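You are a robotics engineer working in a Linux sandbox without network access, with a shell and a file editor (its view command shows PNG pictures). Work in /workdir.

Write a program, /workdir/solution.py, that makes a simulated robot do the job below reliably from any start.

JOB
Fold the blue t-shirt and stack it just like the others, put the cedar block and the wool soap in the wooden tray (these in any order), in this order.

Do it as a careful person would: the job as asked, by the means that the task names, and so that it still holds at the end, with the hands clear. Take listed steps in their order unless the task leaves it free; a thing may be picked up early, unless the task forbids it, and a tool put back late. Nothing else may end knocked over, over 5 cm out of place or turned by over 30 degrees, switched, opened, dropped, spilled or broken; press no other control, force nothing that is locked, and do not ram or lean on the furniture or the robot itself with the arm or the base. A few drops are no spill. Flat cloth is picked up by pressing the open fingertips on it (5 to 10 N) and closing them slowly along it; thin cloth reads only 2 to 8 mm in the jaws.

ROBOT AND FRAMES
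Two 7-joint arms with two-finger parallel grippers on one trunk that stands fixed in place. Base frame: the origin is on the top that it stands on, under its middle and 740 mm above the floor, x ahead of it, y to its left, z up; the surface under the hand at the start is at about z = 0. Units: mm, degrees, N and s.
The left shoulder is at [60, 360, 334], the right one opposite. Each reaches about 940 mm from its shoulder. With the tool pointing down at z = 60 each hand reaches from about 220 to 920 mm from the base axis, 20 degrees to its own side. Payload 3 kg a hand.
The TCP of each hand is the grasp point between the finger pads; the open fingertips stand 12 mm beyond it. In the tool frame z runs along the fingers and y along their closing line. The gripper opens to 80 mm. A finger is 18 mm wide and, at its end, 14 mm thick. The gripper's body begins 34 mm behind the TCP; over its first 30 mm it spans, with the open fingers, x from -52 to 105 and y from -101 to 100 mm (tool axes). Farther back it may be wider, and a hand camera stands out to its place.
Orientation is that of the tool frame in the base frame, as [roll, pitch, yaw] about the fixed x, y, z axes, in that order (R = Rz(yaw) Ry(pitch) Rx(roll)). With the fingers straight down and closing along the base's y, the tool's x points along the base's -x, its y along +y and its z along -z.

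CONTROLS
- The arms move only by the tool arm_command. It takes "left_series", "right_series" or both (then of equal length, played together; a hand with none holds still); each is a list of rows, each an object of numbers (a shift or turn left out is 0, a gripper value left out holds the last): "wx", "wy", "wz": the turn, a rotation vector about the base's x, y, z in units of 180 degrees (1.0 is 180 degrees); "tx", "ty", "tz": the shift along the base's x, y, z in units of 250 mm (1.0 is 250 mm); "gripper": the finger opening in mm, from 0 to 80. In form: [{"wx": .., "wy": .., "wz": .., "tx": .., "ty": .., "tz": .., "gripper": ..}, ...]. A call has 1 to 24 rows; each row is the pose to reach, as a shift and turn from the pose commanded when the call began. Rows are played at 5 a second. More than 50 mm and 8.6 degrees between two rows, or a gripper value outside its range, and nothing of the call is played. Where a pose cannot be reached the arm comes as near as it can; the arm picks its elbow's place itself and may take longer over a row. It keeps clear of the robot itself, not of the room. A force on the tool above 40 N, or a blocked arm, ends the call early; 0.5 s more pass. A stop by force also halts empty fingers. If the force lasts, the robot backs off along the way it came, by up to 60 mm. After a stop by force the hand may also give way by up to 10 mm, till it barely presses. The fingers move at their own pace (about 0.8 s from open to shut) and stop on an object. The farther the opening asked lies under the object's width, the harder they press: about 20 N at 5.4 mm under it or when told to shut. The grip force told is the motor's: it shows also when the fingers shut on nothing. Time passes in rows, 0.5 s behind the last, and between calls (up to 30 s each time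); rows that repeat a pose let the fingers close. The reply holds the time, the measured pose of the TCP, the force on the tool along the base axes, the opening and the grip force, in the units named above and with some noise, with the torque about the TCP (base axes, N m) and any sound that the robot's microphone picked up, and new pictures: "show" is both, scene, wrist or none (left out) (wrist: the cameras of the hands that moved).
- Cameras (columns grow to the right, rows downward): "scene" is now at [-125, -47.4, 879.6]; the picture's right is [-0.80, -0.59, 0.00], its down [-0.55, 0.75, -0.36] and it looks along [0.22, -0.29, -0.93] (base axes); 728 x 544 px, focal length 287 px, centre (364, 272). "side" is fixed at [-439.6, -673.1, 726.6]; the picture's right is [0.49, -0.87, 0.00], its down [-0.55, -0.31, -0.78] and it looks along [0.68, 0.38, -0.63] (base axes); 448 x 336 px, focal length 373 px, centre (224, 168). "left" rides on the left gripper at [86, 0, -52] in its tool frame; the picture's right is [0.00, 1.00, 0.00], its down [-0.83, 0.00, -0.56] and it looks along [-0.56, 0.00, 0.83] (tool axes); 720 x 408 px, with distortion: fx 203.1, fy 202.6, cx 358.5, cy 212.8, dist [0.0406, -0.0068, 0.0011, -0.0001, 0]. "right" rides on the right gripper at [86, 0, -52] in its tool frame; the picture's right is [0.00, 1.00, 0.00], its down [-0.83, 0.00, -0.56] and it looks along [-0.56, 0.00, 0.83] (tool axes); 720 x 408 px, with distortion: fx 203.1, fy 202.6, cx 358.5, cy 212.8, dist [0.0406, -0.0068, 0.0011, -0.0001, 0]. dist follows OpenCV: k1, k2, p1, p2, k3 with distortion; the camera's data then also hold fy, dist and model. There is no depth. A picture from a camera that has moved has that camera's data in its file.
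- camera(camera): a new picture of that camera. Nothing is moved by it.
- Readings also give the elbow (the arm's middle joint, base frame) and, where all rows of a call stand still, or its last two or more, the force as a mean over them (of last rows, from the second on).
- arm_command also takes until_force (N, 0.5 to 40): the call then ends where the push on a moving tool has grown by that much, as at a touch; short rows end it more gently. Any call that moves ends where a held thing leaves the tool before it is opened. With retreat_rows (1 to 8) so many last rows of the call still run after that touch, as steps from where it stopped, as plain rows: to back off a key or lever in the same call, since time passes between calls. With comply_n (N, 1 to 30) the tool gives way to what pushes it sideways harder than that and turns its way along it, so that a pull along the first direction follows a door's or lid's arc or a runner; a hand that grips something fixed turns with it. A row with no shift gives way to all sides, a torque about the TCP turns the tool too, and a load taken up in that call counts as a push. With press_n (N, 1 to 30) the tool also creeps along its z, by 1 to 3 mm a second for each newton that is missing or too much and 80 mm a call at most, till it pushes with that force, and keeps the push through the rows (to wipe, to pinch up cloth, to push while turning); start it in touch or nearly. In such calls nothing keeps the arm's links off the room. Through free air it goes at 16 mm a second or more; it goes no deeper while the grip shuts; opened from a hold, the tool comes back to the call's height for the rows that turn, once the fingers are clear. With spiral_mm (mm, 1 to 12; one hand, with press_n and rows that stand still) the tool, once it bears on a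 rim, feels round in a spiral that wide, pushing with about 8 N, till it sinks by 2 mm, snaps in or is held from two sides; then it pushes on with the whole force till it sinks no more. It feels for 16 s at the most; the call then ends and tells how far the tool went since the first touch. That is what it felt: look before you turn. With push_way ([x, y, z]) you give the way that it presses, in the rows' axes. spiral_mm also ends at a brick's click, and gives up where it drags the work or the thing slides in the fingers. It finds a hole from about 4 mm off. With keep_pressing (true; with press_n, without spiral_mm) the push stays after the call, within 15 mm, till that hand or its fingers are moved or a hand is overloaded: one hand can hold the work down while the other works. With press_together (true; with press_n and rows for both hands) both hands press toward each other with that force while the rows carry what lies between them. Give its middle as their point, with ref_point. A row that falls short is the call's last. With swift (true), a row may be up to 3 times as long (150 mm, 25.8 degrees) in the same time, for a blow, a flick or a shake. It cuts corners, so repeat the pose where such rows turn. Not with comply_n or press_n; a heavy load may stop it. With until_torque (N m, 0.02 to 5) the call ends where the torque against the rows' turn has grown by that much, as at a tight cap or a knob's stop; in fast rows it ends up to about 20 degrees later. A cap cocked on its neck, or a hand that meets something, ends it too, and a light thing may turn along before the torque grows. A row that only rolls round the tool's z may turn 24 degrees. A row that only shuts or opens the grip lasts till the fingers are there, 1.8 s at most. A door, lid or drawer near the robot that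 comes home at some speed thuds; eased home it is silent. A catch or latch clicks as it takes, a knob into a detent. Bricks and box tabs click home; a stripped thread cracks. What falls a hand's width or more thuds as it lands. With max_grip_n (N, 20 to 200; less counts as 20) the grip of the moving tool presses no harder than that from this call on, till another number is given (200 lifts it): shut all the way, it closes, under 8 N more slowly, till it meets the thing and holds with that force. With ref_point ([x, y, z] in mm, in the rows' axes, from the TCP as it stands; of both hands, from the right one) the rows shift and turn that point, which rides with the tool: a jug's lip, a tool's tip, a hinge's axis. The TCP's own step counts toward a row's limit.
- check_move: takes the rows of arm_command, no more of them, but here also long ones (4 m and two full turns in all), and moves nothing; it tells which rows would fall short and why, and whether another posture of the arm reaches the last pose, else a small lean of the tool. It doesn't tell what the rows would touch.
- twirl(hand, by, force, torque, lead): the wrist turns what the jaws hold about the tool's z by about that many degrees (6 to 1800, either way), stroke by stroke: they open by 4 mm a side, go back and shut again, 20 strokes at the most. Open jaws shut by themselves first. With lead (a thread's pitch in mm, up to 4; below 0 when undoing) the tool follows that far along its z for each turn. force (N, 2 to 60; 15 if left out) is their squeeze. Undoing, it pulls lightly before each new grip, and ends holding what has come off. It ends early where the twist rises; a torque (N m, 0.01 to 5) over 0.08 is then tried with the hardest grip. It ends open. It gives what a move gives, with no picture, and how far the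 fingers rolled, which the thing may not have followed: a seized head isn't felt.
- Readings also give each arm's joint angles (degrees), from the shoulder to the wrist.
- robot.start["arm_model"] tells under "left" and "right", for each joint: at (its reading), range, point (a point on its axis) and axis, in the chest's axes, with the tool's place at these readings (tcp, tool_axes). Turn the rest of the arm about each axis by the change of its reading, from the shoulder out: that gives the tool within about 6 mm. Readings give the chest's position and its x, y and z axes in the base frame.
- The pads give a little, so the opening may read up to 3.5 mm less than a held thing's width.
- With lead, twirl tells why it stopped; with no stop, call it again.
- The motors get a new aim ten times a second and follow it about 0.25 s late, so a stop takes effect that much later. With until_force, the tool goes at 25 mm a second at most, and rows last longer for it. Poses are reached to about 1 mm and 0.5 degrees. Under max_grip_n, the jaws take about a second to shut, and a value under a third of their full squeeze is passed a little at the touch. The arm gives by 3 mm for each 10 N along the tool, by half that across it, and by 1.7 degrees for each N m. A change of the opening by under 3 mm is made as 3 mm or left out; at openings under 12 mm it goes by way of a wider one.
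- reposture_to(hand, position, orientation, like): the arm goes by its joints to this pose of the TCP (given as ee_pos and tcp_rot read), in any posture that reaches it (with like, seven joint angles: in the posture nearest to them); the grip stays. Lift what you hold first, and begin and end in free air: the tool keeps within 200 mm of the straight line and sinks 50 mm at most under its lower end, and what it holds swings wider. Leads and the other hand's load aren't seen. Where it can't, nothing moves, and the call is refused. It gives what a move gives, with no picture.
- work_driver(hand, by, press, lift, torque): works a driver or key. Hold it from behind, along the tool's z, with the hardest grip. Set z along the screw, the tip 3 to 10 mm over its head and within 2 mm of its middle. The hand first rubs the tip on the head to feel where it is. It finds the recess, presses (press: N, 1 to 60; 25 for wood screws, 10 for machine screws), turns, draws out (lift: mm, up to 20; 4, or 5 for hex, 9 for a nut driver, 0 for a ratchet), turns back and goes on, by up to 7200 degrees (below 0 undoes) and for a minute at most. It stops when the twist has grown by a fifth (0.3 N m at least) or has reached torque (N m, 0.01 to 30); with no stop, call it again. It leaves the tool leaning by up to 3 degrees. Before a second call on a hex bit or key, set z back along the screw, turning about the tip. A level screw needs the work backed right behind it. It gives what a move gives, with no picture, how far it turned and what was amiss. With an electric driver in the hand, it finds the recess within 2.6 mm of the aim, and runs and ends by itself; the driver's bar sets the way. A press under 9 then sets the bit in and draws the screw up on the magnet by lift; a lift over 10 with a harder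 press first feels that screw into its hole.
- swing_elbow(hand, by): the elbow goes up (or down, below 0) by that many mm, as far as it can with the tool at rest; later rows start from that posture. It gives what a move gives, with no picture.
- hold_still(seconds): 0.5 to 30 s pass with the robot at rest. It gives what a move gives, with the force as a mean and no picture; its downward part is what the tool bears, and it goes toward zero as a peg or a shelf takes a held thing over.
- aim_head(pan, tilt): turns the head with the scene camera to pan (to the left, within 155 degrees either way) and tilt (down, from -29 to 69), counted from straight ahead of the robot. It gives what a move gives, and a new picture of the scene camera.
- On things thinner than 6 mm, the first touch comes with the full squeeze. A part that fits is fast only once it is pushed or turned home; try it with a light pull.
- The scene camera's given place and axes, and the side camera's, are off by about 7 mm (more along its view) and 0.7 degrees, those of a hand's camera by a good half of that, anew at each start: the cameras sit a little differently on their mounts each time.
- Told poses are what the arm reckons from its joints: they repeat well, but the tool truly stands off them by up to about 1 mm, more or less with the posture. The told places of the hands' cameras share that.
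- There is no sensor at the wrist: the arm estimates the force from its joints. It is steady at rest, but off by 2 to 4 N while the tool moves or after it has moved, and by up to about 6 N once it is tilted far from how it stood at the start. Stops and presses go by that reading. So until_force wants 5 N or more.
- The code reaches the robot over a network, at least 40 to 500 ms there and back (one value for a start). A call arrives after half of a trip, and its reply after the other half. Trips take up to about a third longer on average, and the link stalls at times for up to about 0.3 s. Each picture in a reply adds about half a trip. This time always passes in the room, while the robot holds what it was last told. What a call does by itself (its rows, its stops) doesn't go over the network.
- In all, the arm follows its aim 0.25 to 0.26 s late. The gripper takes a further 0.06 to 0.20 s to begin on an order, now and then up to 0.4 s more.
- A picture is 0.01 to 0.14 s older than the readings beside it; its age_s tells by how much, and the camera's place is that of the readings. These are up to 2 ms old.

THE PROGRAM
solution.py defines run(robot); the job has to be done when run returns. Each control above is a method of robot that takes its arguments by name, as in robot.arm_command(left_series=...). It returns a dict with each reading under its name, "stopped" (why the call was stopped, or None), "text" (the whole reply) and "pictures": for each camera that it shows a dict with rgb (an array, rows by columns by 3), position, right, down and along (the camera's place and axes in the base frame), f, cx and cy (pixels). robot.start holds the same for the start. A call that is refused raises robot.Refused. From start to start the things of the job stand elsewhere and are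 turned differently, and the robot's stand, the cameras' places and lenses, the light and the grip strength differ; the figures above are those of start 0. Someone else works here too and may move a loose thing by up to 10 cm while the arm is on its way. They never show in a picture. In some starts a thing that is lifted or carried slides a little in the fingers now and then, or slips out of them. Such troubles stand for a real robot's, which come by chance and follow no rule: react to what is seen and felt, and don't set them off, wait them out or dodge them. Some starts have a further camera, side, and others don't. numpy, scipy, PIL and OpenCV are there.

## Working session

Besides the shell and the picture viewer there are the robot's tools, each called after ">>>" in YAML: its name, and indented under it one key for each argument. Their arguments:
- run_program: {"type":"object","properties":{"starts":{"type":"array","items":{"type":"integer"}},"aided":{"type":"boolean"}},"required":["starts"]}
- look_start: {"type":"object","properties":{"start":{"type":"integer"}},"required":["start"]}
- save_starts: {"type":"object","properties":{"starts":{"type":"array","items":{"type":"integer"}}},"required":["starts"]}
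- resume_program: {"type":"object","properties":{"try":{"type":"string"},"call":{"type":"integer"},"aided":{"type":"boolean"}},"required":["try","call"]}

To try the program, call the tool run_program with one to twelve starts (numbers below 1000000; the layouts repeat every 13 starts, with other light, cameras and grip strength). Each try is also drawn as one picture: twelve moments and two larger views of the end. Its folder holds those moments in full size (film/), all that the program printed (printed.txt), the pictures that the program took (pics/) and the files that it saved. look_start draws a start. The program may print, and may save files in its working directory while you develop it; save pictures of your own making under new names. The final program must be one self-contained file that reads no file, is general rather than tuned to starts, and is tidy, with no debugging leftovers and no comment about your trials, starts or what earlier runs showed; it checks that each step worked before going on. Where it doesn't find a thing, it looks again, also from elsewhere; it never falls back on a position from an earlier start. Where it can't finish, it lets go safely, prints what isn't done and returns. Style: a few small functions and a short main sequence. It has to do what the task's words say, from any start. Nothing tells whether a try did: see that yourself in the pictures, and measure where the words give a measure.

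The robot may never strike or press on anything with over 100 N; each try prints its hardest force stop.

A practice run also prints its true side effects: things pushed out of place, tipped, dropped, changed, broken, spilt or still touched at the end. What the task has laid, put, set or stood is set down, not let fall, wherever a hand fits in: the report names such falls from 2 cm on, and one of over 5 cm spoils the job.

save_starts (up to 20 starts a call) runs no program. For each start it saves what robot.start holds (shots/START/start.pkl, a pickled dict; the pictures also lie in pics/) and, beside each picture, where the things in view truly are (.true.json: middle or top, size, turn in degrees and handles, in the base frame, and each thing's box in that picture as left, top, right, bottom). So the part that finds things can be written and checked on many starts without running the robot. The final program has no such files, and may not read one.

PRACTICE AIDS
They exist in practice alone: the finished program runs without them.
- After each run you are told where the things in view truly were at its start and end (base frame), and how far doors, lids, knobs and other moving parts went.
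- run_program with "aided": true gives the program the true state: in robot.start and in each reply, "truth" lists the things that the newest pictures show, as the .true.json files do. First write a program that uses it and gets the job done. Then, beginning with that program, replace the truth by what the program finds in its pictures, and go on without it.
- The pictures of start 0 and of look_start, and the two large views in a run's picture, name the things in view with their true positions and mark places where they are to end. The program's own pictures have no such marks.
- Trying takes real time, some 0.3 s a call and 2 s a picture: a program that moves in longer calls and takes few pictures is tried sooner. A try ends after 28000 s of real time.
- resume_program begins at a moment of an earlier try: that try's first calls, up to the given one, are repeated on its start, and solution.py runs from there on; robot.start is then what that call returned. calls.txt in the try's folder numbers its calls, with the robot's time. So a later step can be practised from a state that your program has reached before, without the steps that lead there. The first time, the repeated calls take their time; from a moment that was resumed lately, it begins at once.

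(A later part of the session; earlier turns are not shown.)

View /workdir/pics/all_scene.png

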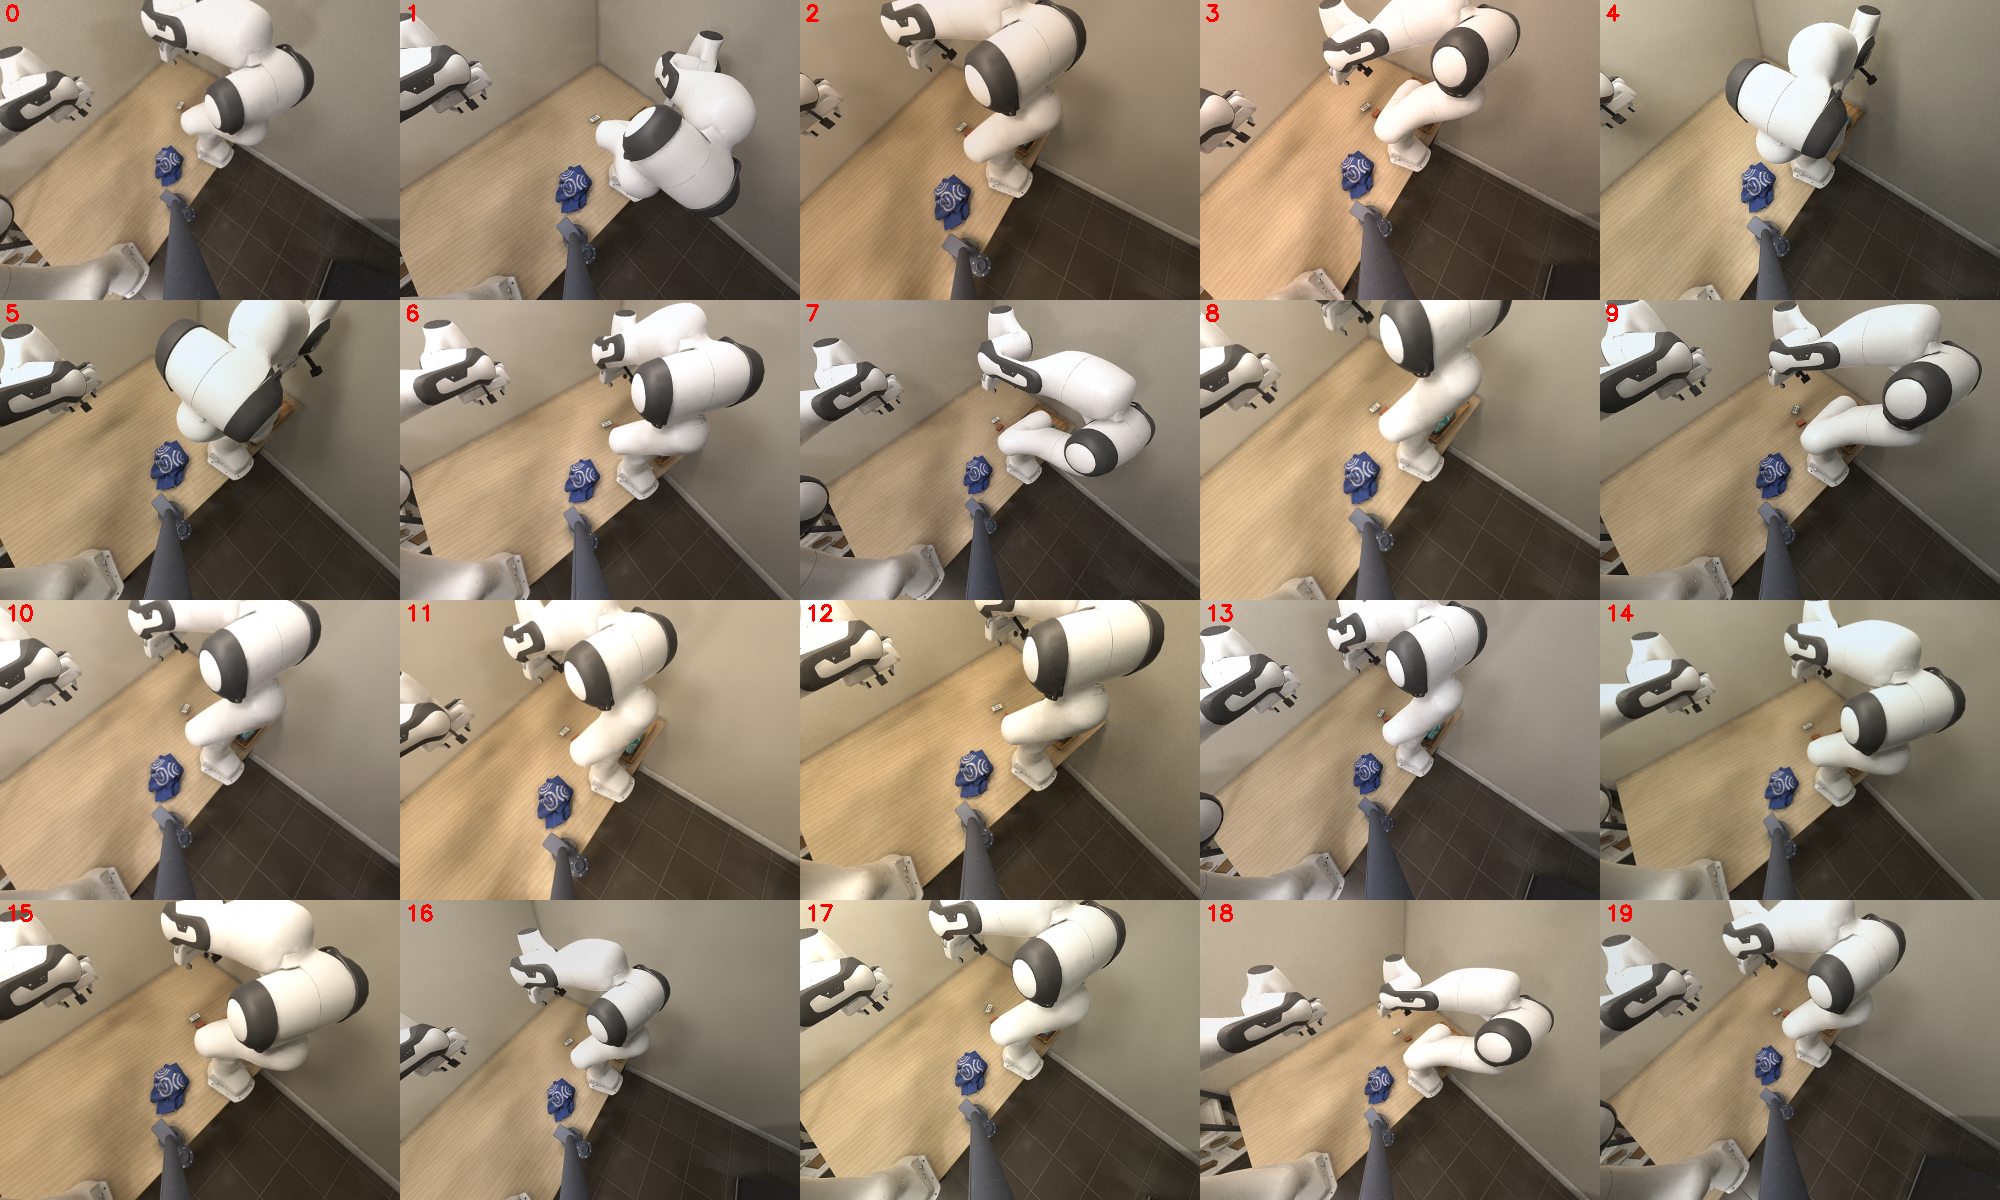

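View /workdir/pics/all_side.png

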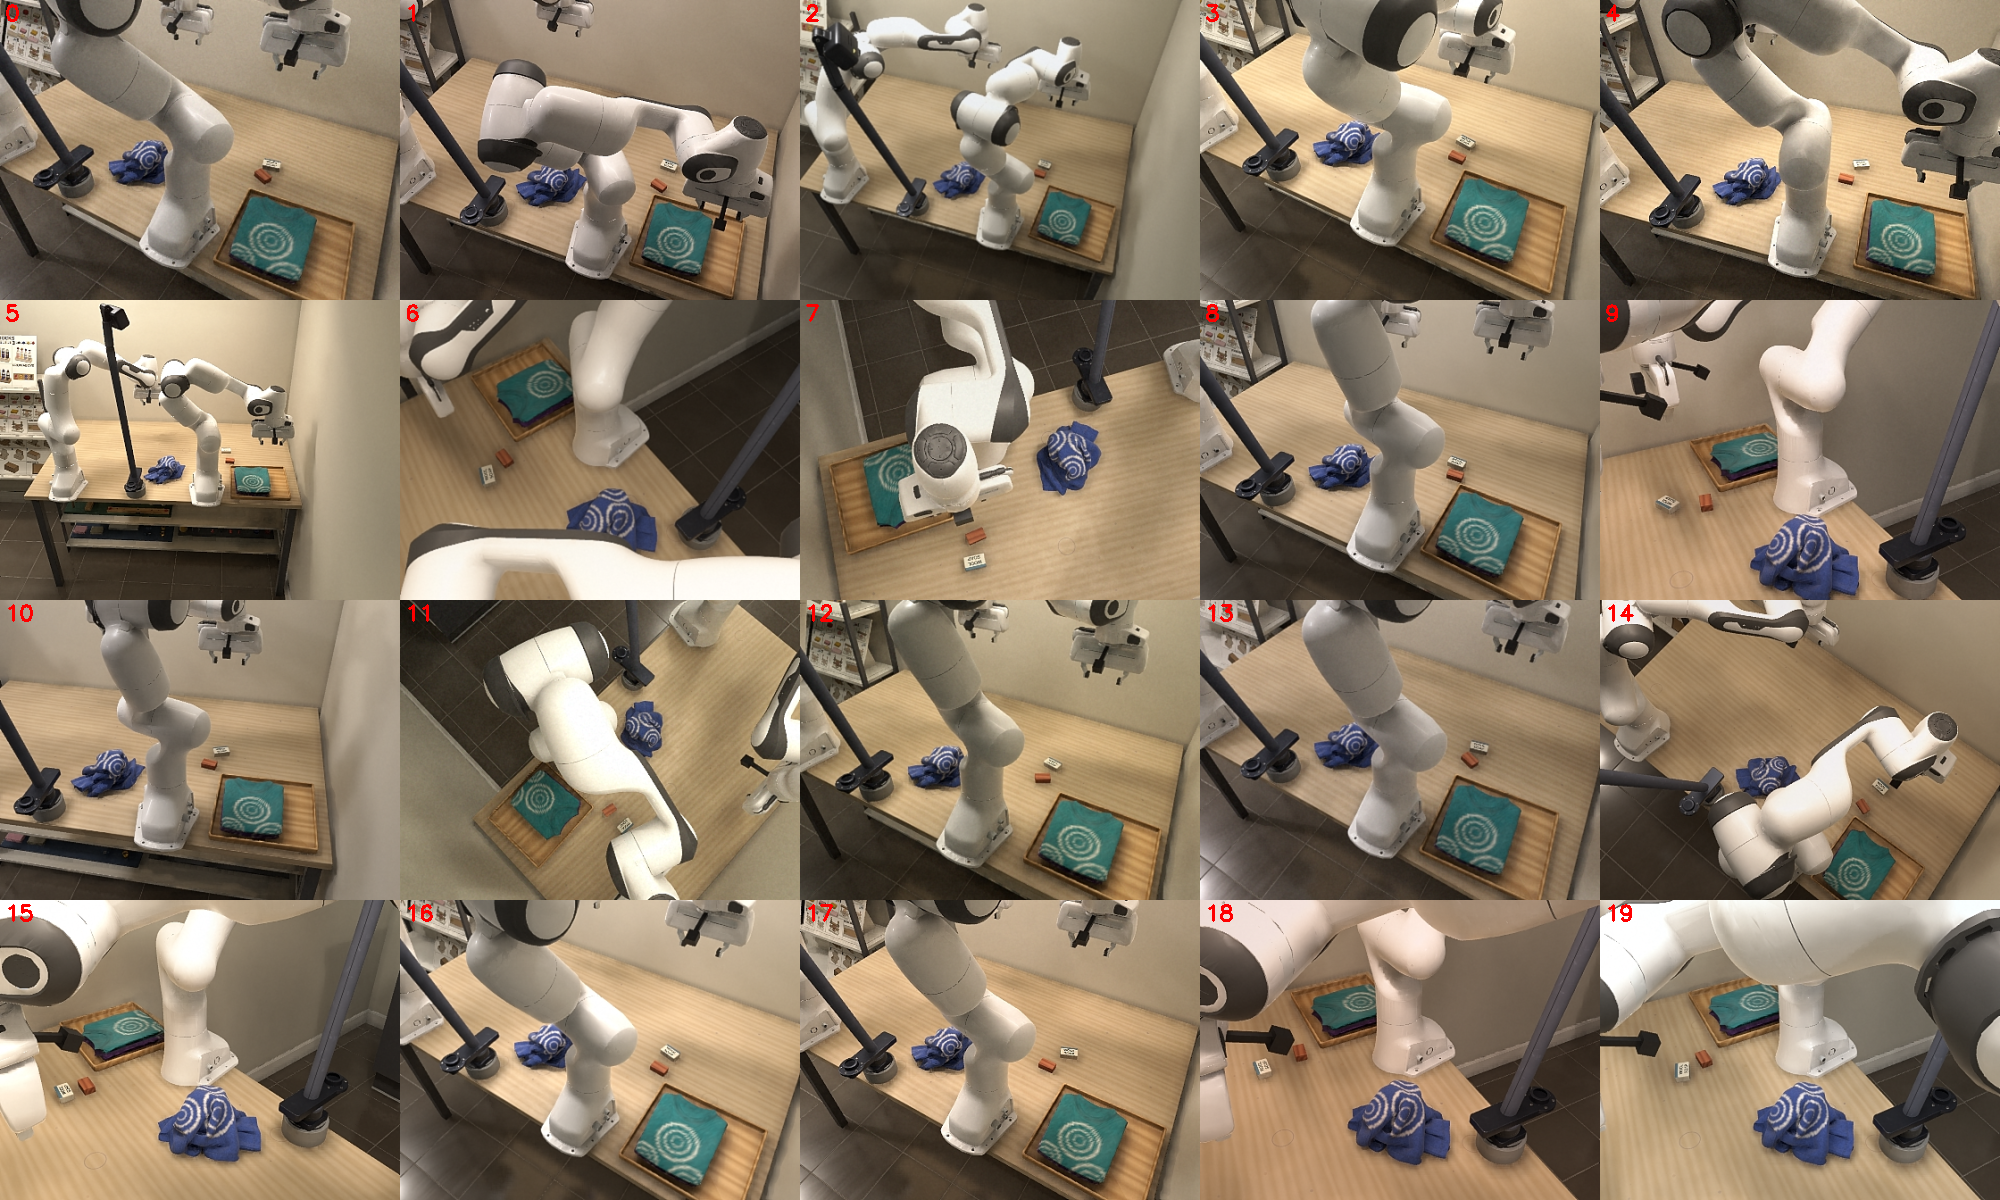

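```bash
mkdir -p /workdir/dev && cd /workdir && cat > dev/base.py <<'EOF'
import math, json, pickle, time
import numpy as np
import cv2
from scipy.spatial.transform import Rotation as Rot

HANDS = ("left", "right")

def down(yaw=0.0, tilt=0.0):
    """Fingers down; yaw turns about z; tilt leans the fingers toward the yaw heading."""
    return (Rot.from_euler("z", yaw, degrees=True) * Rot.from_euler("y", 180 - tilt, degrees=True))

class Arms:
    def __init__(self, robot):
        self.robot = robot
        self.last = robot.start
        self.cmd = {h: self.pose(h) for h in HANDS}
        self.grip = {h: None for h in HANDS}
    def pose(self, h):
        return (np.array(self.last[h + "_ee_pos"], float), Rot.from_euler("xyz", self.last[h + "_tcp_rot"], degrees=True))
    def pos(self, h): return self.pose(h)[0]
    def force(self, h): return np.array(self.last[h + "_ft_force"], float)
    def width(self, h): return self.last[h + "_grip_width"]
    def note(self, r):
        if "left_ee_pos" in r: self.last = r
        return r
    def sync(self):
        self.cmd = {h: self.pose(h) for h in HANDS}
    def play(self, paths, **kw):
        """paths: hand -> list of (p, R, grip)"""
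        n = max(len(p) for p in paths.values())
        r = None
        for s in range(0, n, 24):
            args = {}
            ends = {}
            for h, path in paths.items():
                p0, R0 = self.cmd[h]
                rows = []
                for i in range(s, min(n, s + 24)):
                    p, R, g = path[min(i, len(path) - 1)]
                    t = (np.asarray(p, float) - p0) / 250
                    w = (R * R0.inv()).as_rotvec() / math.pi
                    row = dict(tx=t[0], ty=t[1], tz=t[2], wx=w[0], wy=w[1], wz=w[2])
                    if g is not None: row["gripper"] = g
                    rows.append({k: float(v) for k, v in row.items()})
                args[h + "_series"] = rows
                ends[h] = (np.asarray(p, float), R)
            r = self.note(self.robot.arm_command(**args, **kw))
            for h in paths:
                p, R = self.pose(h)
                far = np.linalg.norm(p - ends[h][0]) > 6 or (R * ends[h][1].inv()).magnitude() > 0.06
                self.cmd[h] = (p, R) if (r["stopped"] or far or "press_n" in kw) else ends[h]
                if far and not r["stopped"] and "press_n" not in kw: print("short", h, ends[h][0], p, r["text"][-300:])
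            if r["stopped"]: break
        return r
    def move(self, step=45.0, turn=8.0, hold=0, **kw):
        """kw: left / right = list of waypoints (p, R[, grip]); None keeps."""
        ways = {h: kw.pop(h) for h in HANDS if h in kw}
        ways = {h: (w if isinstance(w, list) else [w]) for h, w in ways.items()}
        cur = {h: self.cmd[h] for h in ways}
        paths = {h: [] for h in ways}
        for k in range(max(len(w) for w in ways.values())):
            seg = {}
            n = 1
            for h, w in ways.items():
                wp = w[min(k, len(w) - 1)]
                p = cur[h][0] if wp[0] is None else np.asarray(wp[0], float)
                R = cur[h][1] if len(wp) < 2 or wp[1] is None else wp[1]
                g = wp[2] if len(wp) > 2 else None
                rv = (R * cur[h][1].inv()).as_rotvec()
                n = max(n, math.ceil(np.linalg.norm(p - cur[h][0]) / step), math.ceil(np.degrees(np.linalg.norm(rv)) / turn))
                seg[h] = (p, R, g, rv)
            for h, (p, R, g, rv) in seg.items():
                for i in range(1, n + 1):
                    paths[h].append((cur[h][0] + (p - cur[h][0]) * i / n, Rot.from_rotvec(rv * i / n) * cur[h][1], g))
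                cur[h] = (p, R)
        for h in paths: paths[h] += [paths[h][-1]] * hold
        return self.play(paths, **kw)
    def cam(self, name, tag=None):
        r = self.robot.camera(camera=name)
        self.note(r)
        if tag:
            pickle.dump(dict(pic=r["pictures"][name], truth=r.get("truth"), left=self.last["left_ee_pos"], right=self.last["right_ee_pos"]), open(f"{tag}_{name}.pkl", "wb"))
        return r["pictures"][name]

def shirt_truth(r):
    t = r.get("truth")
    if t is None: return None
    if isinstance(t, dict): t = t.get("things", t)
    for th in t:
        if "blue" in th["name"]: return th
EOF
cat > dev/e1.py <<'EOF'
def run(robot):
    A = Arms(robot)
    t0 = time.time()
    print(robot.start.get("truth"))
    r = robot.aim_head(pan=0, tilt=62); print(r["text"]); print(r.keys()); print(time.time() - t0)
    r = A.move(left=([420, 380, 350], down(0)), right=([330, -600, 300], down(0, -34)), show="wrist")
    print(r["text"]); print(time.time() - t0)
    r = A.move(right=([250, -600, 200], down(0, -50)), show="wrist")
    print(r["text"]); print(time.time() - t0)
    r = A.move(right=[([400, -450, 330], down(0)), ([280, -134, 330], down(0, -34))], show="both")
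    print(r["text"]); print(time.time() - t0)
    r = A.move(right=[([175, -150, 200], down(0)), ([175, -150, 70], down(0))], hold=1)
    print(r["text"]); print(time.time() - t0)
    r = A.move(right=(None, None, 0), hold=4, show="wrist")
    print(r["text"]); print(time.time() - t0)
    r = A.move(right=[([220, -130, 350], down(0)), ([400, -50, 650], down(0))], left=([400, 400, 300], down(-90, 56)), show="both", hold=3)
    print(r["text"]); print(time.time() - t0); print(r.get("truth"))
    A.cam("side")
    r = robot.hold_still(seconds=2)
    print(r["text"]); print(time.time() - t0)
EOF
cat dev/base.py dev/e1.py > solution.py
```

```text
(no output)
```

>>> run_program:
  starts: [5]
  aided: true

```text
start 5: the program ran to its end; ended at 24 s after 9 calls; force stops 0; side effects: none; picture: runs/003_start5/film.png
truly, at the start (base frame, mm): blue tie-dyed t-shirt middle [172.0, -134.0, 32.0], its own corners (two of the hem, then the upper outer ends) [[251.0, -129.0, 1.0], [179.0, -139.0, 1.0], [123.0, -36.0, 1.0], [227.0, -211.0, 1.0]], the middle of its top edge [88.0, -112.0, 5.0], 21% lying open; cedar block middle [296.0, -481.0, 10.0], turned -96.0 degrees; market tray top [106.0, -631.0, 6.0], turned -89.0 degrees; wool soap middle [400.0, -459.0, 10.0], turned -89.0 degrees; folded teal t-shirt middle [102.0, -595.0, 37.0], turned -89.0 degrees; folded purple t-shirt middle [110.0, -593.0, 16.0], turned -90.0 degrees; wooden tray middle [106.0, -631.0, 11.0], turned -89.0 degrees
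truly, at the end (base frame, mm): blue tie-dyed t-shirt middle [172.0, -134.0, 32.0], its own corners (two of the hem, then the upper outer ends) [[251.0, -129.0, 1.0], [179.0, -139.0, 1.0], [123.0, -36.0, 1.0], [227.0, -211.0, 1.0]], the middle of its top edge [88.0, -112.0, 5.0], 21% lying open; cedar block middle [296.0, -481.0, 10.0], turned -96.0 degrees; wool soap middle [400.0, -459.0, 10.0], turned -89.0 degrees
100.0, -220.0]
chest position: [0.0, 0.1, 334.0]
chest axes: [[1.0, 0.0, 0.0], [0.0, 1.0, 0.0], [0.0, 0.0, 1.0]]
head pan, tilt: [0.1, 62.0]
15.626691818237305
time: 20.7
left_ee_pos: [400.5, 399.8, 299.7]
left_tcp_rot: [-180.0, 55.8, 90.1]
left_ft_force: [-0.1, -0.3, 2.0]
left_mean force: [-0.15, -0.37, 2.18]
left_moment: [0.28, -0.21, 0.05]
left_grip_width: 80.2
left_gripper_force: 0.0
left_joint angles: [47.5, -67.4, -75.9, 151.6, -8.7, 66.7, -90.7]
left_elbow: [-73.0, 622.9, 474.1]
right_ee_pos: [400.8, -50.1, 649.7]
right_tcp_rot: [180.0, -0.1, 180.0]
right_ft_force: [0.4, -1.3, 0.8]
right_mean force: [0.28, -0.94, 1.29]
right_moment: [-0.03, 0.17, 0.08]
right_grip_width: 0.0
right_gripper_force: 29.2
right_joint angles: [-48.4, -30.2, 58.8, 78.8, 28.3, 115.1, 19.5]
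right_elbow: [31.9, -222.0, 629.1]
left joints allow a turn about the tool's z of: [140.0, -250.0]
right joints allow a turn about the tool's z of: [120.0, -240.0]
chest position: [0.0, 0.1, 334.0]
chest axes: [[1.0, 0.0, 0.0], [0.0, 1.0, 0.0], [0.0, 0.0, 1.0]]
head pan, tilt: [0.1, 62.0]
21.209179639816284
[{'name': 'blue tie-dyed t-shirt', 'centre': [172.0, -134.0, 32.0], 'corners': [[74.0, -90.0, 2.0], [243.0, -234.0, 4.0], [273.0, -185.0, 4.0], [124.0, -17.0, 8.0]], 'top_z': 111.0, 'own_corners': [[251.0, -129.0, 1.0], [179.0, -139.0, 1.0], [123.0, -36.0, 1.0], [227.0, -211.0, 1.0]], 'lies_open': 0.21, 'neck': [88.0, -112.0, 5.0]}, {'name': 'cedar block', 'centre': [296.0, -481.0, 10.0], 'size': [50.0, 30.0, 20.0], 'yaw': -96.0, 'tilt': 0, 'foot_top_z': [0.0, 20.0]}, {'name': 'wool soap', 'centre': [400.0, -459.0, 10.0], 'size': [56.0, 36.0, 20.0], 'yaw': -89.0, 'tilt': 0, 'foot_top_z': [0.0, 20.0]}]
time: 23.7
left_ee_pos: [400.5, 399.8, 299.7]
left_tcp_rot: [-180.0, 55.8, 90.1]
left_ft_force: [0.0, -0.4, 2.2]
left_mean force: [-0.05, -0.37, 2.09]
left_moment: [0.29, -0.21, 0.02]
left_grip_width: 80.2
left_gripper_force: 0.1
left_joint angles: [47.5, -67.4, -75.9, 151.6, -8.7, 66.7, -90.7]
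left_elbow: [-73.0, 622.9, 474.1]
right_ee_pos: [400.7, -50.0, 649.6]
right_tcp_rot: [180.0, -0.1, 180.0]
right_ft_force: [0.4, -1.3, 0.9]
right_mean force: [0.45, -1.34, 0.82]
right_moment: [-0.03, 0.17, 0.08]
right_grip_width: 0.0
right_gripper_force: 28.9
right_joint angles: [-48.4, -30.2, 58.8, 78.8, 28.3, 115.1, 19.5]
right_elbow: [31.9, -222.0, 629.1]
chest position: [0.0, 0.1, 334.0]
chest axes: [[1.0, 0.0, 0.0], [0.0, 1.0, 0.0], [0.0, 0.0, 1.0]]
head pan, tilt: [0.1, 62.0]
23.22186255455017
```

```bash
cd /workdir; ls -R runs/003_start5; cat runs/003_start5/calls.txt; grep -v -E "chest|joint|elbow|moment" runs/003_start5/printed.txt | cut -c1-300 | head -120
```

```text
runs/003_start5:
calls.txt
film
film.png
pics
printed.txt
solution.py

runs/003_start5/film:
00_0s.png
01_0s.png
02_2s.png
03_2s.png
04_7s.png
05_7s.png
06_11s.png
07_11s.png
08_21s.png
09_21s.png
10_24s.png
11_24s.png

runs/003_start5/pics:
000_left.json
000_left.png
000_right.json
000_right.png
000_scene.json
000_scene.png
000_side.json
000_side.png
001_scene.json
001_scene.png
002_left.json
002_left.png
002_right.json
002_right.png
003_right.json
003_right.png
005_right.json
005_right.png
005_scene.json
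005_scene.png
007_right.json
007_right.png
008_left.json
008_left.png
008_right.json
008_right.png
008_scene.json
008_scene.png
009_side.json
009_side.png
1 1.7 s aim_head
2 5.2 s arm_command
3 7.3 s arm_command
4 11.0 s arm_command
5 13.0 s arm_command
6 15.2 s arm_command
7 20.7 s arm_command
8 21.1 s camera
9 23.7 s hold_still
[{'name': 'blue tie-dyed t-shirt', 'centre': [172.0, -134.0, 32.0], 'corners': [[74.0, -90.0, 2.0], [243.0, -234.0, 4.0], [273.0, -185.0, 4.0], [124.0, -17.0, 8.0]], 'top_z': 111.0, 'own_corners': [[251.0, -129.0, 1.0], [179.0, -139.0, 1.0], [123.0, -36.0, 1.0], [227.0, -211.0, 1.0]], 'lies_open': 0
time: 1.7
left_ee_pos: [484.3, -25.5, 265.2]
left_tcp_rot: [-180.0, 0.0, -180.0]
left_ft_force: [0.1, 0.1, -0.1]
left_grip_width: 80.2
left_gripper_force: 0.1
right_ee_pos: [66.2, -667.9, 283.0]
right_tcp_rot: [-180.0, 0.0, -180.0]
right_ft_force: [0.2, -0.4, 0.0]
right_grip_width: 80.2
right_gripper_force: 0.0
head pan, tilt: [0.1, 62.0]
2.231616973876953
time: 5.2
left_ee_pos: [419.9, 379.7, 350.1]
left_tcp_rot: [-180.0, 0.0, -180.0]
left_ft_force: [0.1, -3.2, 1.9]
left_grip_width: 80.2
left_gripper_force: 0.0
right_ee_pos: [329.6, -599.7, 300.2]
right_tcp_rot: [-179.8, -34.0, -179.9]
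right_ft_force: [-2.5, -0.4, 0.1]
right_grip_width: 80.2
right_gripper_force: 0.1
head pan, tilt: [0.1, 62.0]
5.898031711578369
time: 7.3
left_ee_pos: [419.9, 379.8, 350.1]
left_tcp_rot: [-180.0, 0.0, -180.0]
left_ft_force: [0.0, -3.2, 2.1]
left_grip_width: 80.2
left_gripper_force: 0.1
right_ee_pos: [250.1, -600.2, 200.6]
right_tcp_rot: [-179.8, -50.0, 179.8]
right_ft_force: [-1.8, -1.8, -1.2]
right_grip_width: 80.2
right_gripper_force: 0.0
head pan, tilt: [0.1, 62.0]
8.159810543060303
time: 11.0
left_ee_pos: [419.8, 379.8, 350.2]
left_tcp_rot: [-180.0, 0.0, -180.0]
left_ft_force: [-0.2, -3.2, 2.1]
left_grip_width: 80.2
left_gripper_force: 0.0
right_ee_pos: [279.6, -134.1, 330.2]
right_tcp_rot: [-179.8, -34.0, -179.8]
right_ft_force: [-1.0, -2.3, 0.9]
right_grip_width: 80.2
right_gripper_force: 0.0
head pan, tilt: [0.1, 62.0]
12.040656089782715
head pan, tilt: [0.1, 62.0]
time: 13.0
left_ee_pos: [419.8, 379.7, 350.1]
left_tcp_rot: [-180.0, -0.1, -180.0]
left_ft_force: [0.9, -1.7, 3.9]
left_grip_width: 80.2
left_gripper_force: 0.0
right_ee_pos: [176.9, -148.6, 202.9]
right_tcp_rot: [-179.9, -0.4, -180.0]
right_ft_force: [0.1, 0.5, 1.4]
right_grip_width: 80.2
right_gripper_force: 0.0
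head pan, tilt: [0.1, 62.0]
13.515870809555054
time: 15.2
left_ee_pos: [419.9, 379.8, 350.1]
left_tcp_rot: [-180.0, 0.0, -180.0]
left_ft_force: [0.9, -1.6, 3.9]
left_mean force: [0.86, -1.65, 3.81]
left_grip_width: 80.2
left_gripper_force: 0.0
right_ee_pos: [177.3, -148.8, 202.5]
right_tcp_rot: [-179.9, -0.6, 180.0]
right_ft_force: [0.1, 0.4, 0.8]
right_mean force: [0.16, 0.22, 0.98]
right_grip_width: 0.0
right_gripper_force: 29.1
head pan, tilt: [0.1, 62.0]
15.626691818237305
time: 20.7
left_ee_pos: [400.5, 399.8, 299.7]
left_tcp_rot: [-180.0, 55.8, 90.1]
left_ft_force: [-0.1, -0.3, 2.0]
left_mean force: [-0.15, -0.37, 2.18]
left_grip_width: 80.2
left_gripper_force: 0.0
right_ee_pos: [400.8, -50.1, 649.7]
right_tcp_rot: [180.0, -0.1, 180.0]
right_ft_force: [0.4, -1.3, 0.8]
right_mean force: [0.28, -0.94, 1.29]
right_grip_width: 0.0
right_gripper_force: 29.2
head pan, tilt: [0.1, 62.0]
21.209179639816284
[{'name': 'blue tie-dyed t-shirt', 'centre': [172.0, -134.0, 32.0], 'corners': [[74.0, -90.0, 2.0], [243.0, -234.0, 4.0], [273.0, -185.0, 4.0], [124.0, -17.0, 8.0]], 'top_z': 111.0, 'own_corners': [[251.0, -129.0, 1.0], [179.0, -139.0, 1.0], [123.0, -36.0, 1.0], [227.0, -211.0, 1.0]], 'lies_open': 0
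time: 23.7
left_ee_pos: [400.5, 399.8, 299.7]
left_tcp_rot: [-180.0, 55.8, 90.1]
left_ft_force: [0.0, -0.4, 2.2]
left_mean force: [-0.05, -0.37, 2.09]
left_grip_width: 80.2
left_gripper_force: 0.1
right_ee_pos: [400.7, -50.0, 649.6]
right_tcp_rot: [180.0, -0.1, 180.0]
right_ft_force: [0.4, -1.3, 0.9]
right_mean force: [0.45, -1.34, 0.82]
right_grip_width: 0.0
right_gripper_force: 28.9
head pan, tilt: [0.1, 62.0]
23.22186255455017
```

View /workdir/runs/003_start5/film.png

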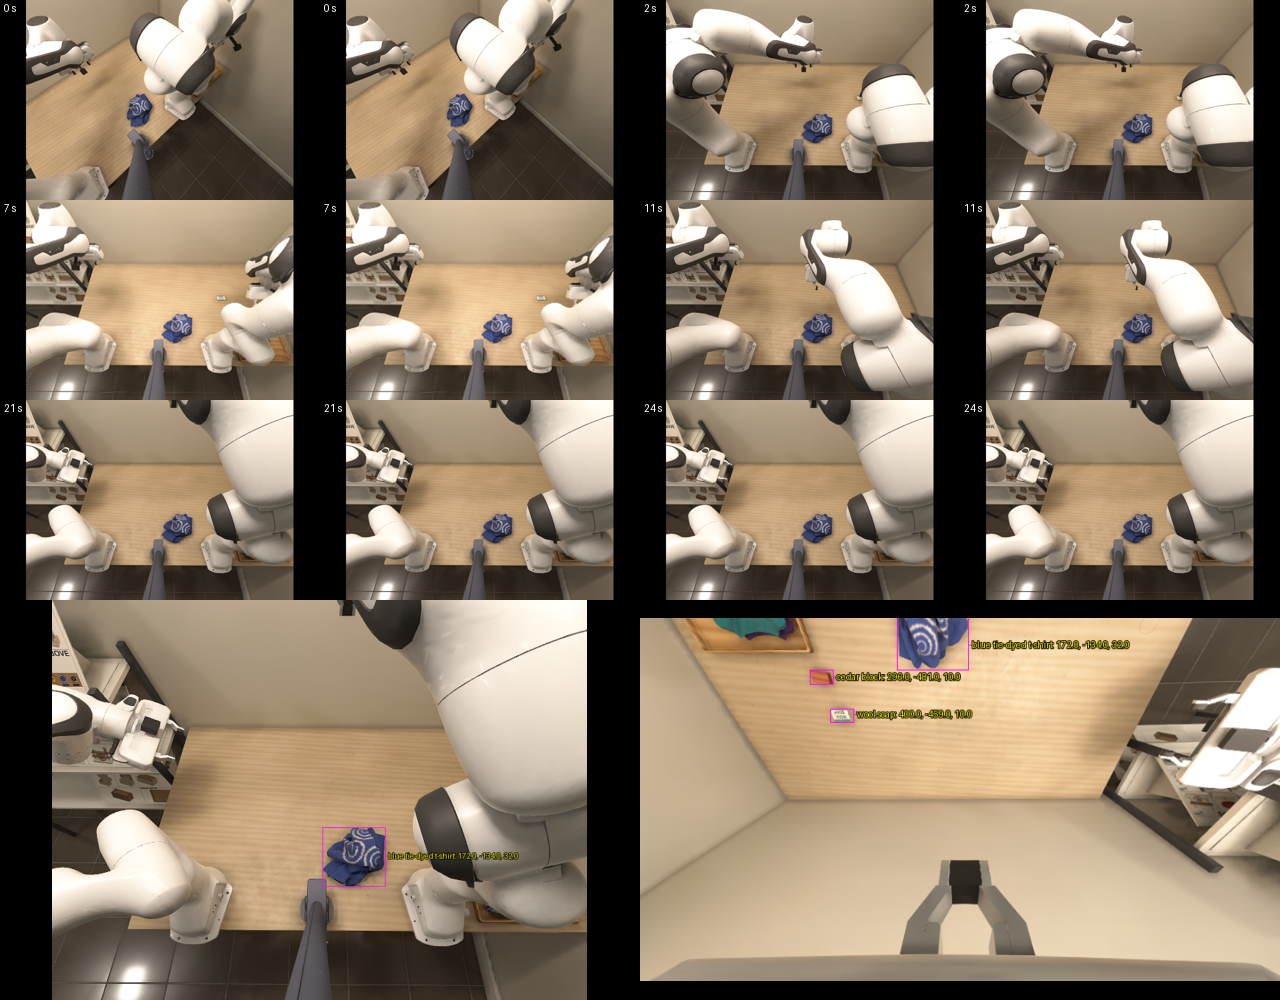

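```bash
cd /workdir; grep -n -A45 "^short" runs/003_start5/printed.txt | cut -c1-400 | head -60; python3 -c "
import cv2,numpy as np
a=[cv2.imread(f'runs/003_start5/pics/{n}.png') for n in ['002_right','003_right','005_right','002_left']]
cv2.imwrite('pics/t.png',cv2.resize(np.vstack([np.hstack(a[:2]),np.hstack(a[2:])]),None,fx=1.3,fy=1.3,interpolation=cv2.INTER_CUBIC))"
```

```text
91:short right [ 175. -150.   70.] [ 176.9 -148.6  202.9] arm can: row 5 (row 5: joint 2, 4 at its end (1 is at the shoulder); short by 4.0 mm and 1.0 degrees)
92-right joints allow a turn about the tool's z of: [100.0, -220.0]
93-chest position: [0.0, -0.0, 334.0]
94-chest axes: [[1.0, 0.0001, 0.0], [-0.0001, 1.0, 0.0], [0.0, 0.0, 1.0]]
95-head pan, tilt: [0.1, 62.0]
96-time: 13.0
97-left_ee_pos: [419.8, 379.7, 350.1]
98-left_tcp_rot: [-180.0, -0.1, -180.0]
99-left_ft_force: [0.9, -1.7, 3.9]
100-left_moment: [0.2, 0.04, -0.1]
101-left_grip_width: 80.2
102-left_gripper_force: 0.0
103-left_joint angles: [16.6, -36.2, -17.6, 148.8, -11.3, 66.6, 6.8]
104-left_elbow: [-51.1, 418.7, 635.2]
105-right_ee_pos: [176.9, -148.6, 202.9]
106-right_tcp_rot: [-179.9, -0.4, -180.0]
107-right_ft_force: [0.1, 0.5, 1.4]
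108-right_moment: [-0.16, 0.09, 0.04]
109-right_grip_width: 80.2
110-right_gripper_force: 0.0
111-right_joint angles: [4.0, -98.9, 70.5, 173.8, 71.5, 101.4, 9.9]
112-right_elbow: [-261.0, -305.1, 312.0]
113-right hand out of reach, approached as far as the arm can: row 5 (row 5: joint 2, 4 at its end (1 is at the shoulder); short by 4.0 mm and 1.0 degrees)
114-right joints allow a turn about the tool's z of: [100.0, -220.0]
115-chest position: [0.0, -0.0, 334.0]
116-chest axes: [[1.0, 0.0001, 0.0], [-0.0001, 1.0, 0.0], [0.0, 0.0, 1.0]]
117-head pan, tilt: [0.1, 62.0]
118-13.515870809555054
119-time: 15.2
120-left_ee_pos: [419.9, 379.8, 350.1]
121-left_tcp_rot: [-180.0, 0.0, -180.0]
122-left_ft_force: [0.9, -1.6, 3.9]
123-left_mean force: [0.86, -1.65, 3.81]
124-left_moment: [0.18, 0.02, -0.09]
125-left_grip_width: 80.2
126-left_gripper_force: 0.0
127-left_joint angles: [16.6, -36.3, -17.6, 148.8, -11.3, 66.6, 6.8]
128-left_elbow: [-51.1, 418.7, 635.2]
129-right_ee_pos: [177.3, -148.8, 202.5]
130-right_tcp_rot: [-179.9, -0.6, 180.0]
131-right_ft_force: [0.1, 0.4, 0.8]
132-right_mean force: [0.16, 0.22, 0.98]
133-right_moment: [-0.15, 0.12, 0.03]
134-right_grip_width: 0.0
135-right_gripper_force: 29.1
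136-right_joint angles: [3.8, -98.7, 70.5, 173.8, 71.5, 101.3, 9.8]
```

View /workdir/pics/t.png

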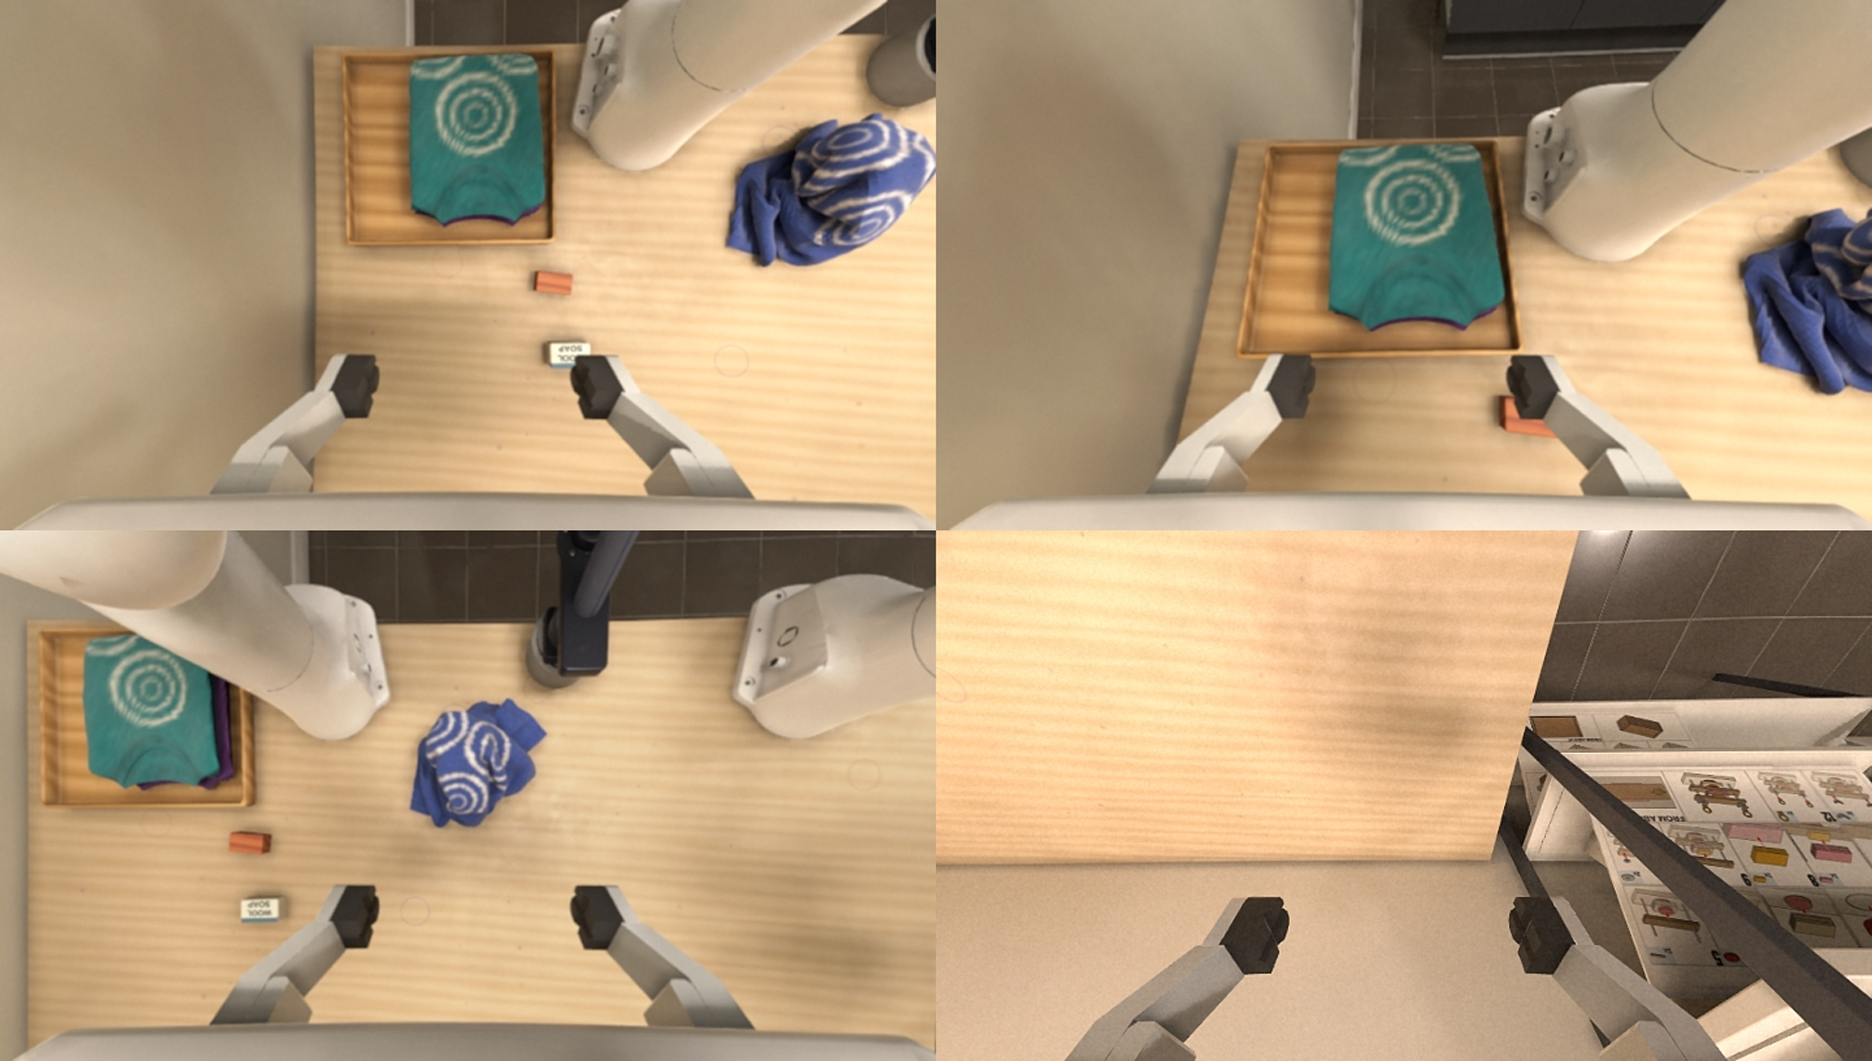

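```bash
cd /workdir; cat > dev/e1.py <<'EOF'
def rep(A, tag, r):
    s = shirt_truth(r)
    print(tag, r["time"], r["stopped"], [(np.round(A.pos(h)).tolist(), A.width(h), A.force(h).tolist()) for h in HANDS], s and {k: s[k] for k in ("centre", "own_corners", "neck", "lies_open", "top_z")})

def run(robot):
    A = Arms(robot)
    r = robot.aim_head(pan=0, tilt=55)
    r = A.move(left=([185, -140, 220], down(-60)), right=([420, -520, 300], down(0)))
    rep(A, "above", r)
    r = A.move(left=([185, -140, 65], down(-60)), hold=1)
    rep(A, "down", r)
    r = A.move(left=(None, None, 0), hold=4, show="wrist")
    rep(A, "shut", r)
    r = A.move(left=[([220, -110, 350], down(-60)), ([430, 0, 700], down(-60))], right=([430, -420, 350], down(90, 56)), show="both", hold=3)
    rep(A, "hang", r)
    A.cam("side")
    r = robot.hold_still(seconds=2)
    rep(A, "hang", r)
    r = A.move(left=(None, down(30)), hold=4, show="scene")
    A.cam("right"); A.cam("side")
    rep(A, "hang", r)
EOF
cat dev/base.py dev/e1.py > solution.py
```

```text
(no output)
```

>>> run_program:
  starts: [5]
  aided: true

```text
start 5: the program ran to its end; ended at 24 s after 11 calls; force stops 0; side effects: dyed tee is still touched; picture: runs/004_start5/film.png
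truly, at the start (base frame, mm): blue tie-dyed t-shirt middle [172.0, -134.0, 32.0], its own corners (two of the hem, then the upper outer ends) [[251.0, -129.0, 1.0], [179.0, -139.0, 1.0], [123.0, -36.0, 1.0], [227.0, -211.0, 1.0]], the middle of its top edge [88.0, -112.0, 5.0], 21% lying open; cedar block middle [296.0, -481.0, 10.0], turned -96.0 degrees; market tray top [106.0, -631.0, 6.0], turned -89.0 degrees; wool soap middle [400.0, -459.0, 10.0], turned -89.0 degrees; folded teal t-shirt middle [102.0, -595.0, 37.0], turned -89.0 degrees; folded purple t-shirt middle [110.0, -593.0, 16.0], turned -90.0 degrees; wooden tray middle [106.0, -631.0, 11.0], turned -89.0 degrees
truly, at the end (base frame, mm): blue tie-dyed t-shirt middle [437.0, 4.0, 586.0], its own corners (two of the hem, then the upper outer ends) [[410.0, 23.0, 542.0], [376.0, -31.0, 515.0], [443.0, -37.0, 436.0], [439.0, 63.0, 481.0]], the middle of its top edge [488.0, -8.0, 490.0], 14% lying open; cedar block middle [296.0, -481.0, 10.0], turned -96.0 degrees; market tray top [106.0, -631.0, 6.0], turned -89.0 degrees; wool soap middle [400.0, -459.0, 10.0], turned -89.0 degrees
above 4.5 None [([184.0, -140.0, 220.0], 80.2, [0.6, -1.2, 1.6]), ([419.0, -520.0, 299.0], 80.2, [-0.6, 0.3, 0.6])] {'centre': [172.0, -134.0, 32.0], 'own_corners': [[251.0, -129.0, 1.0], [179.0, -139.0, 1.0], [123.0, -36.0, 1.0], [227.0, -211.0, 1.0]], 'neck': [88.0, -112.0, 5.0], 'lies_open': 0.21, 'top_z': 111.0}
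down 6.1 None [([185.0, -140.0, 65.0], 80.2, [-0.2, -0.2, 1.6]), ([419.0, -520.0, 299.0], 80.2, [-0.3, 0.1, 0.1])] {'centre': [172.0, -135.0, 26.0], 'own_corners': [[251.0, -130.0, 1.0], [179.0, -139.0, 1.0], [123.0, -36.0, 1.0], [227.0, -211.0, 1.0]], 'neck': [88.0, -112.0, 5.0], 'lies_open': 0.2, 'top_z': 84.0}
shut 10.0 None [([185.0, -140.0, 65.0], 4.9, [0.0, -0.1, 1.6]), ([419.0, -520.0, 299.0], 80.2, [-0.4, 0.0, 0.2])] {'centre': [172.0, -135.0, 27.0], 'own_corners': [[251.0, -129.0, 2.0], [178.0, -137.0, 1.0], [123.0, -36.0, 1.0], [227.0, -211.0, 1.0]], 'neck': [87.0, -112.0, 5.0], 'lies_open': 0.2, 'top_z': 94.0}
hang 16.8 None [([430.0, -1.0, 700.0], 4.9, [0.6, -0.9, 0.6]), ([430.0, -420.0, 350.0], 80.2, [-2.3, -0.9, 1.3])] {'centre': [435.0, -7.0, 586.0], 'own_corners': [[455.0, 21.0, 542.0], [400.0, 57.0, 515.0], [394.0, -11.0, 436.0], [494.0, -12.0, 482.0]], 'neck': [423.0, -55.0, 491.0], 'lies_open': 0.15, 'top_z': 726.0}
hang 19.9 None [([430.0, -1.0, 700.0], 4.9, [0.6, -0.9, 0.6]), ([430.0, -420.0, 350.0], 80.2, [-2.3, -0.9, 1.3])] {'centre': [435.0, -8.0, 586.0], 'own_corners': [[455.0, 21.0, 542.0], [400.0, 56.0, 515.0], [395.0, -11.0, 436.0], [494.0, -13.0, 482.0]], 'neck': [423.0, -55.0, 491.0], 'lies_open': 0.15, 'top_z': 726.0}
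hang 23.7 None [([431.0, -0.0, 700.0], 4.9, [-1.1, 0.0, 0.5]), ([430.0, -420.0, 350.0], 80.2, [-1.8, 0.2, 1.5])] {'centre': [437.0, 4.0, 586.0], 'own_corners': [[410.0, 23.0, 542.0], [376.0, -35.0, 515.0], [443.0, -38.0, 436.0], [436.0, 65.0, 481.0]], 'neck': [487.0, -8.0, 490.0], 'lies_open': 0.14, 'top_z': 725.0}
```

```bash
cd /workdir; cat > dev/mont.py <<'EOF'
import sys,glob,cv2,numpy as np,os
def mont(files,out,cols=3,w=640,h=None):
    ims=[]
    h=h or int(w*0.75)
    for f in files:
        im=cv2.imread(f) if isinstance(f,str) else f
        s=min(w/im.shape[1],h/im.shape[0])
        im=cv2.resize(im,None,fx=s,fy=s,interpolation=cv2.INTER_AREA if s<1 else cv2.INTER_CUBIC)
        c=np.zeros((h,w,3),np.uint8); c[:im.shape[0],:im.shape[1]]=im[:h,:w]
        if isinstance(f,str): cv2.putText(c,os.path.basename(f)[:-4],(4,16),0,0.55,(0,0,255),2)
        ims.append(c)
    while len(ims)%cols: ims.append(np.zeros_like(ims[0]))
    cv2.imwrite(out,np.vstack([np.hstack(ims[i:i+cols]) for i in range(0,len(ims),cols)]))
if __name__=="__main__":
    cols=int(sys.argv[1]); w=int(sys.argv[2]); h=int(sys.argv[3])
    mont(sys.argv[4:],'/workdir/pics/t.png',cols,w,h)
EOF
ls runs/004_start5/pics/*.png; python3 dev/mont.py 3 640 420 $(ls runs/004_start5/pics/*.png | tail -n +6)
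```

```text
runs/004_start5/pics/000_left.png
runs/004_start5/pics/000_right.png
runs/004_start5/pics/000_scene.png
runs/004_start5/pics/000_side.png
runs/004_start5/pics/001_scene.png
runs/004_start5/pics/004_left.png
runs/004_start5/pics/006_left.png
runs/004_start5/pics/006_right.png
runs/004_start5/pics/006_scene.png
runs/004_start5/pics/007_left.png
runs/004_start5/pics/007_right.png
runs/004_start5/pics/007_scene.png
runs/004_start5/pics/008_side.png
runs/004_start5/pics/010_scene.png
runs/004_start5/pics/011_right.png
runs/004_start5/pics/012_side.png
```

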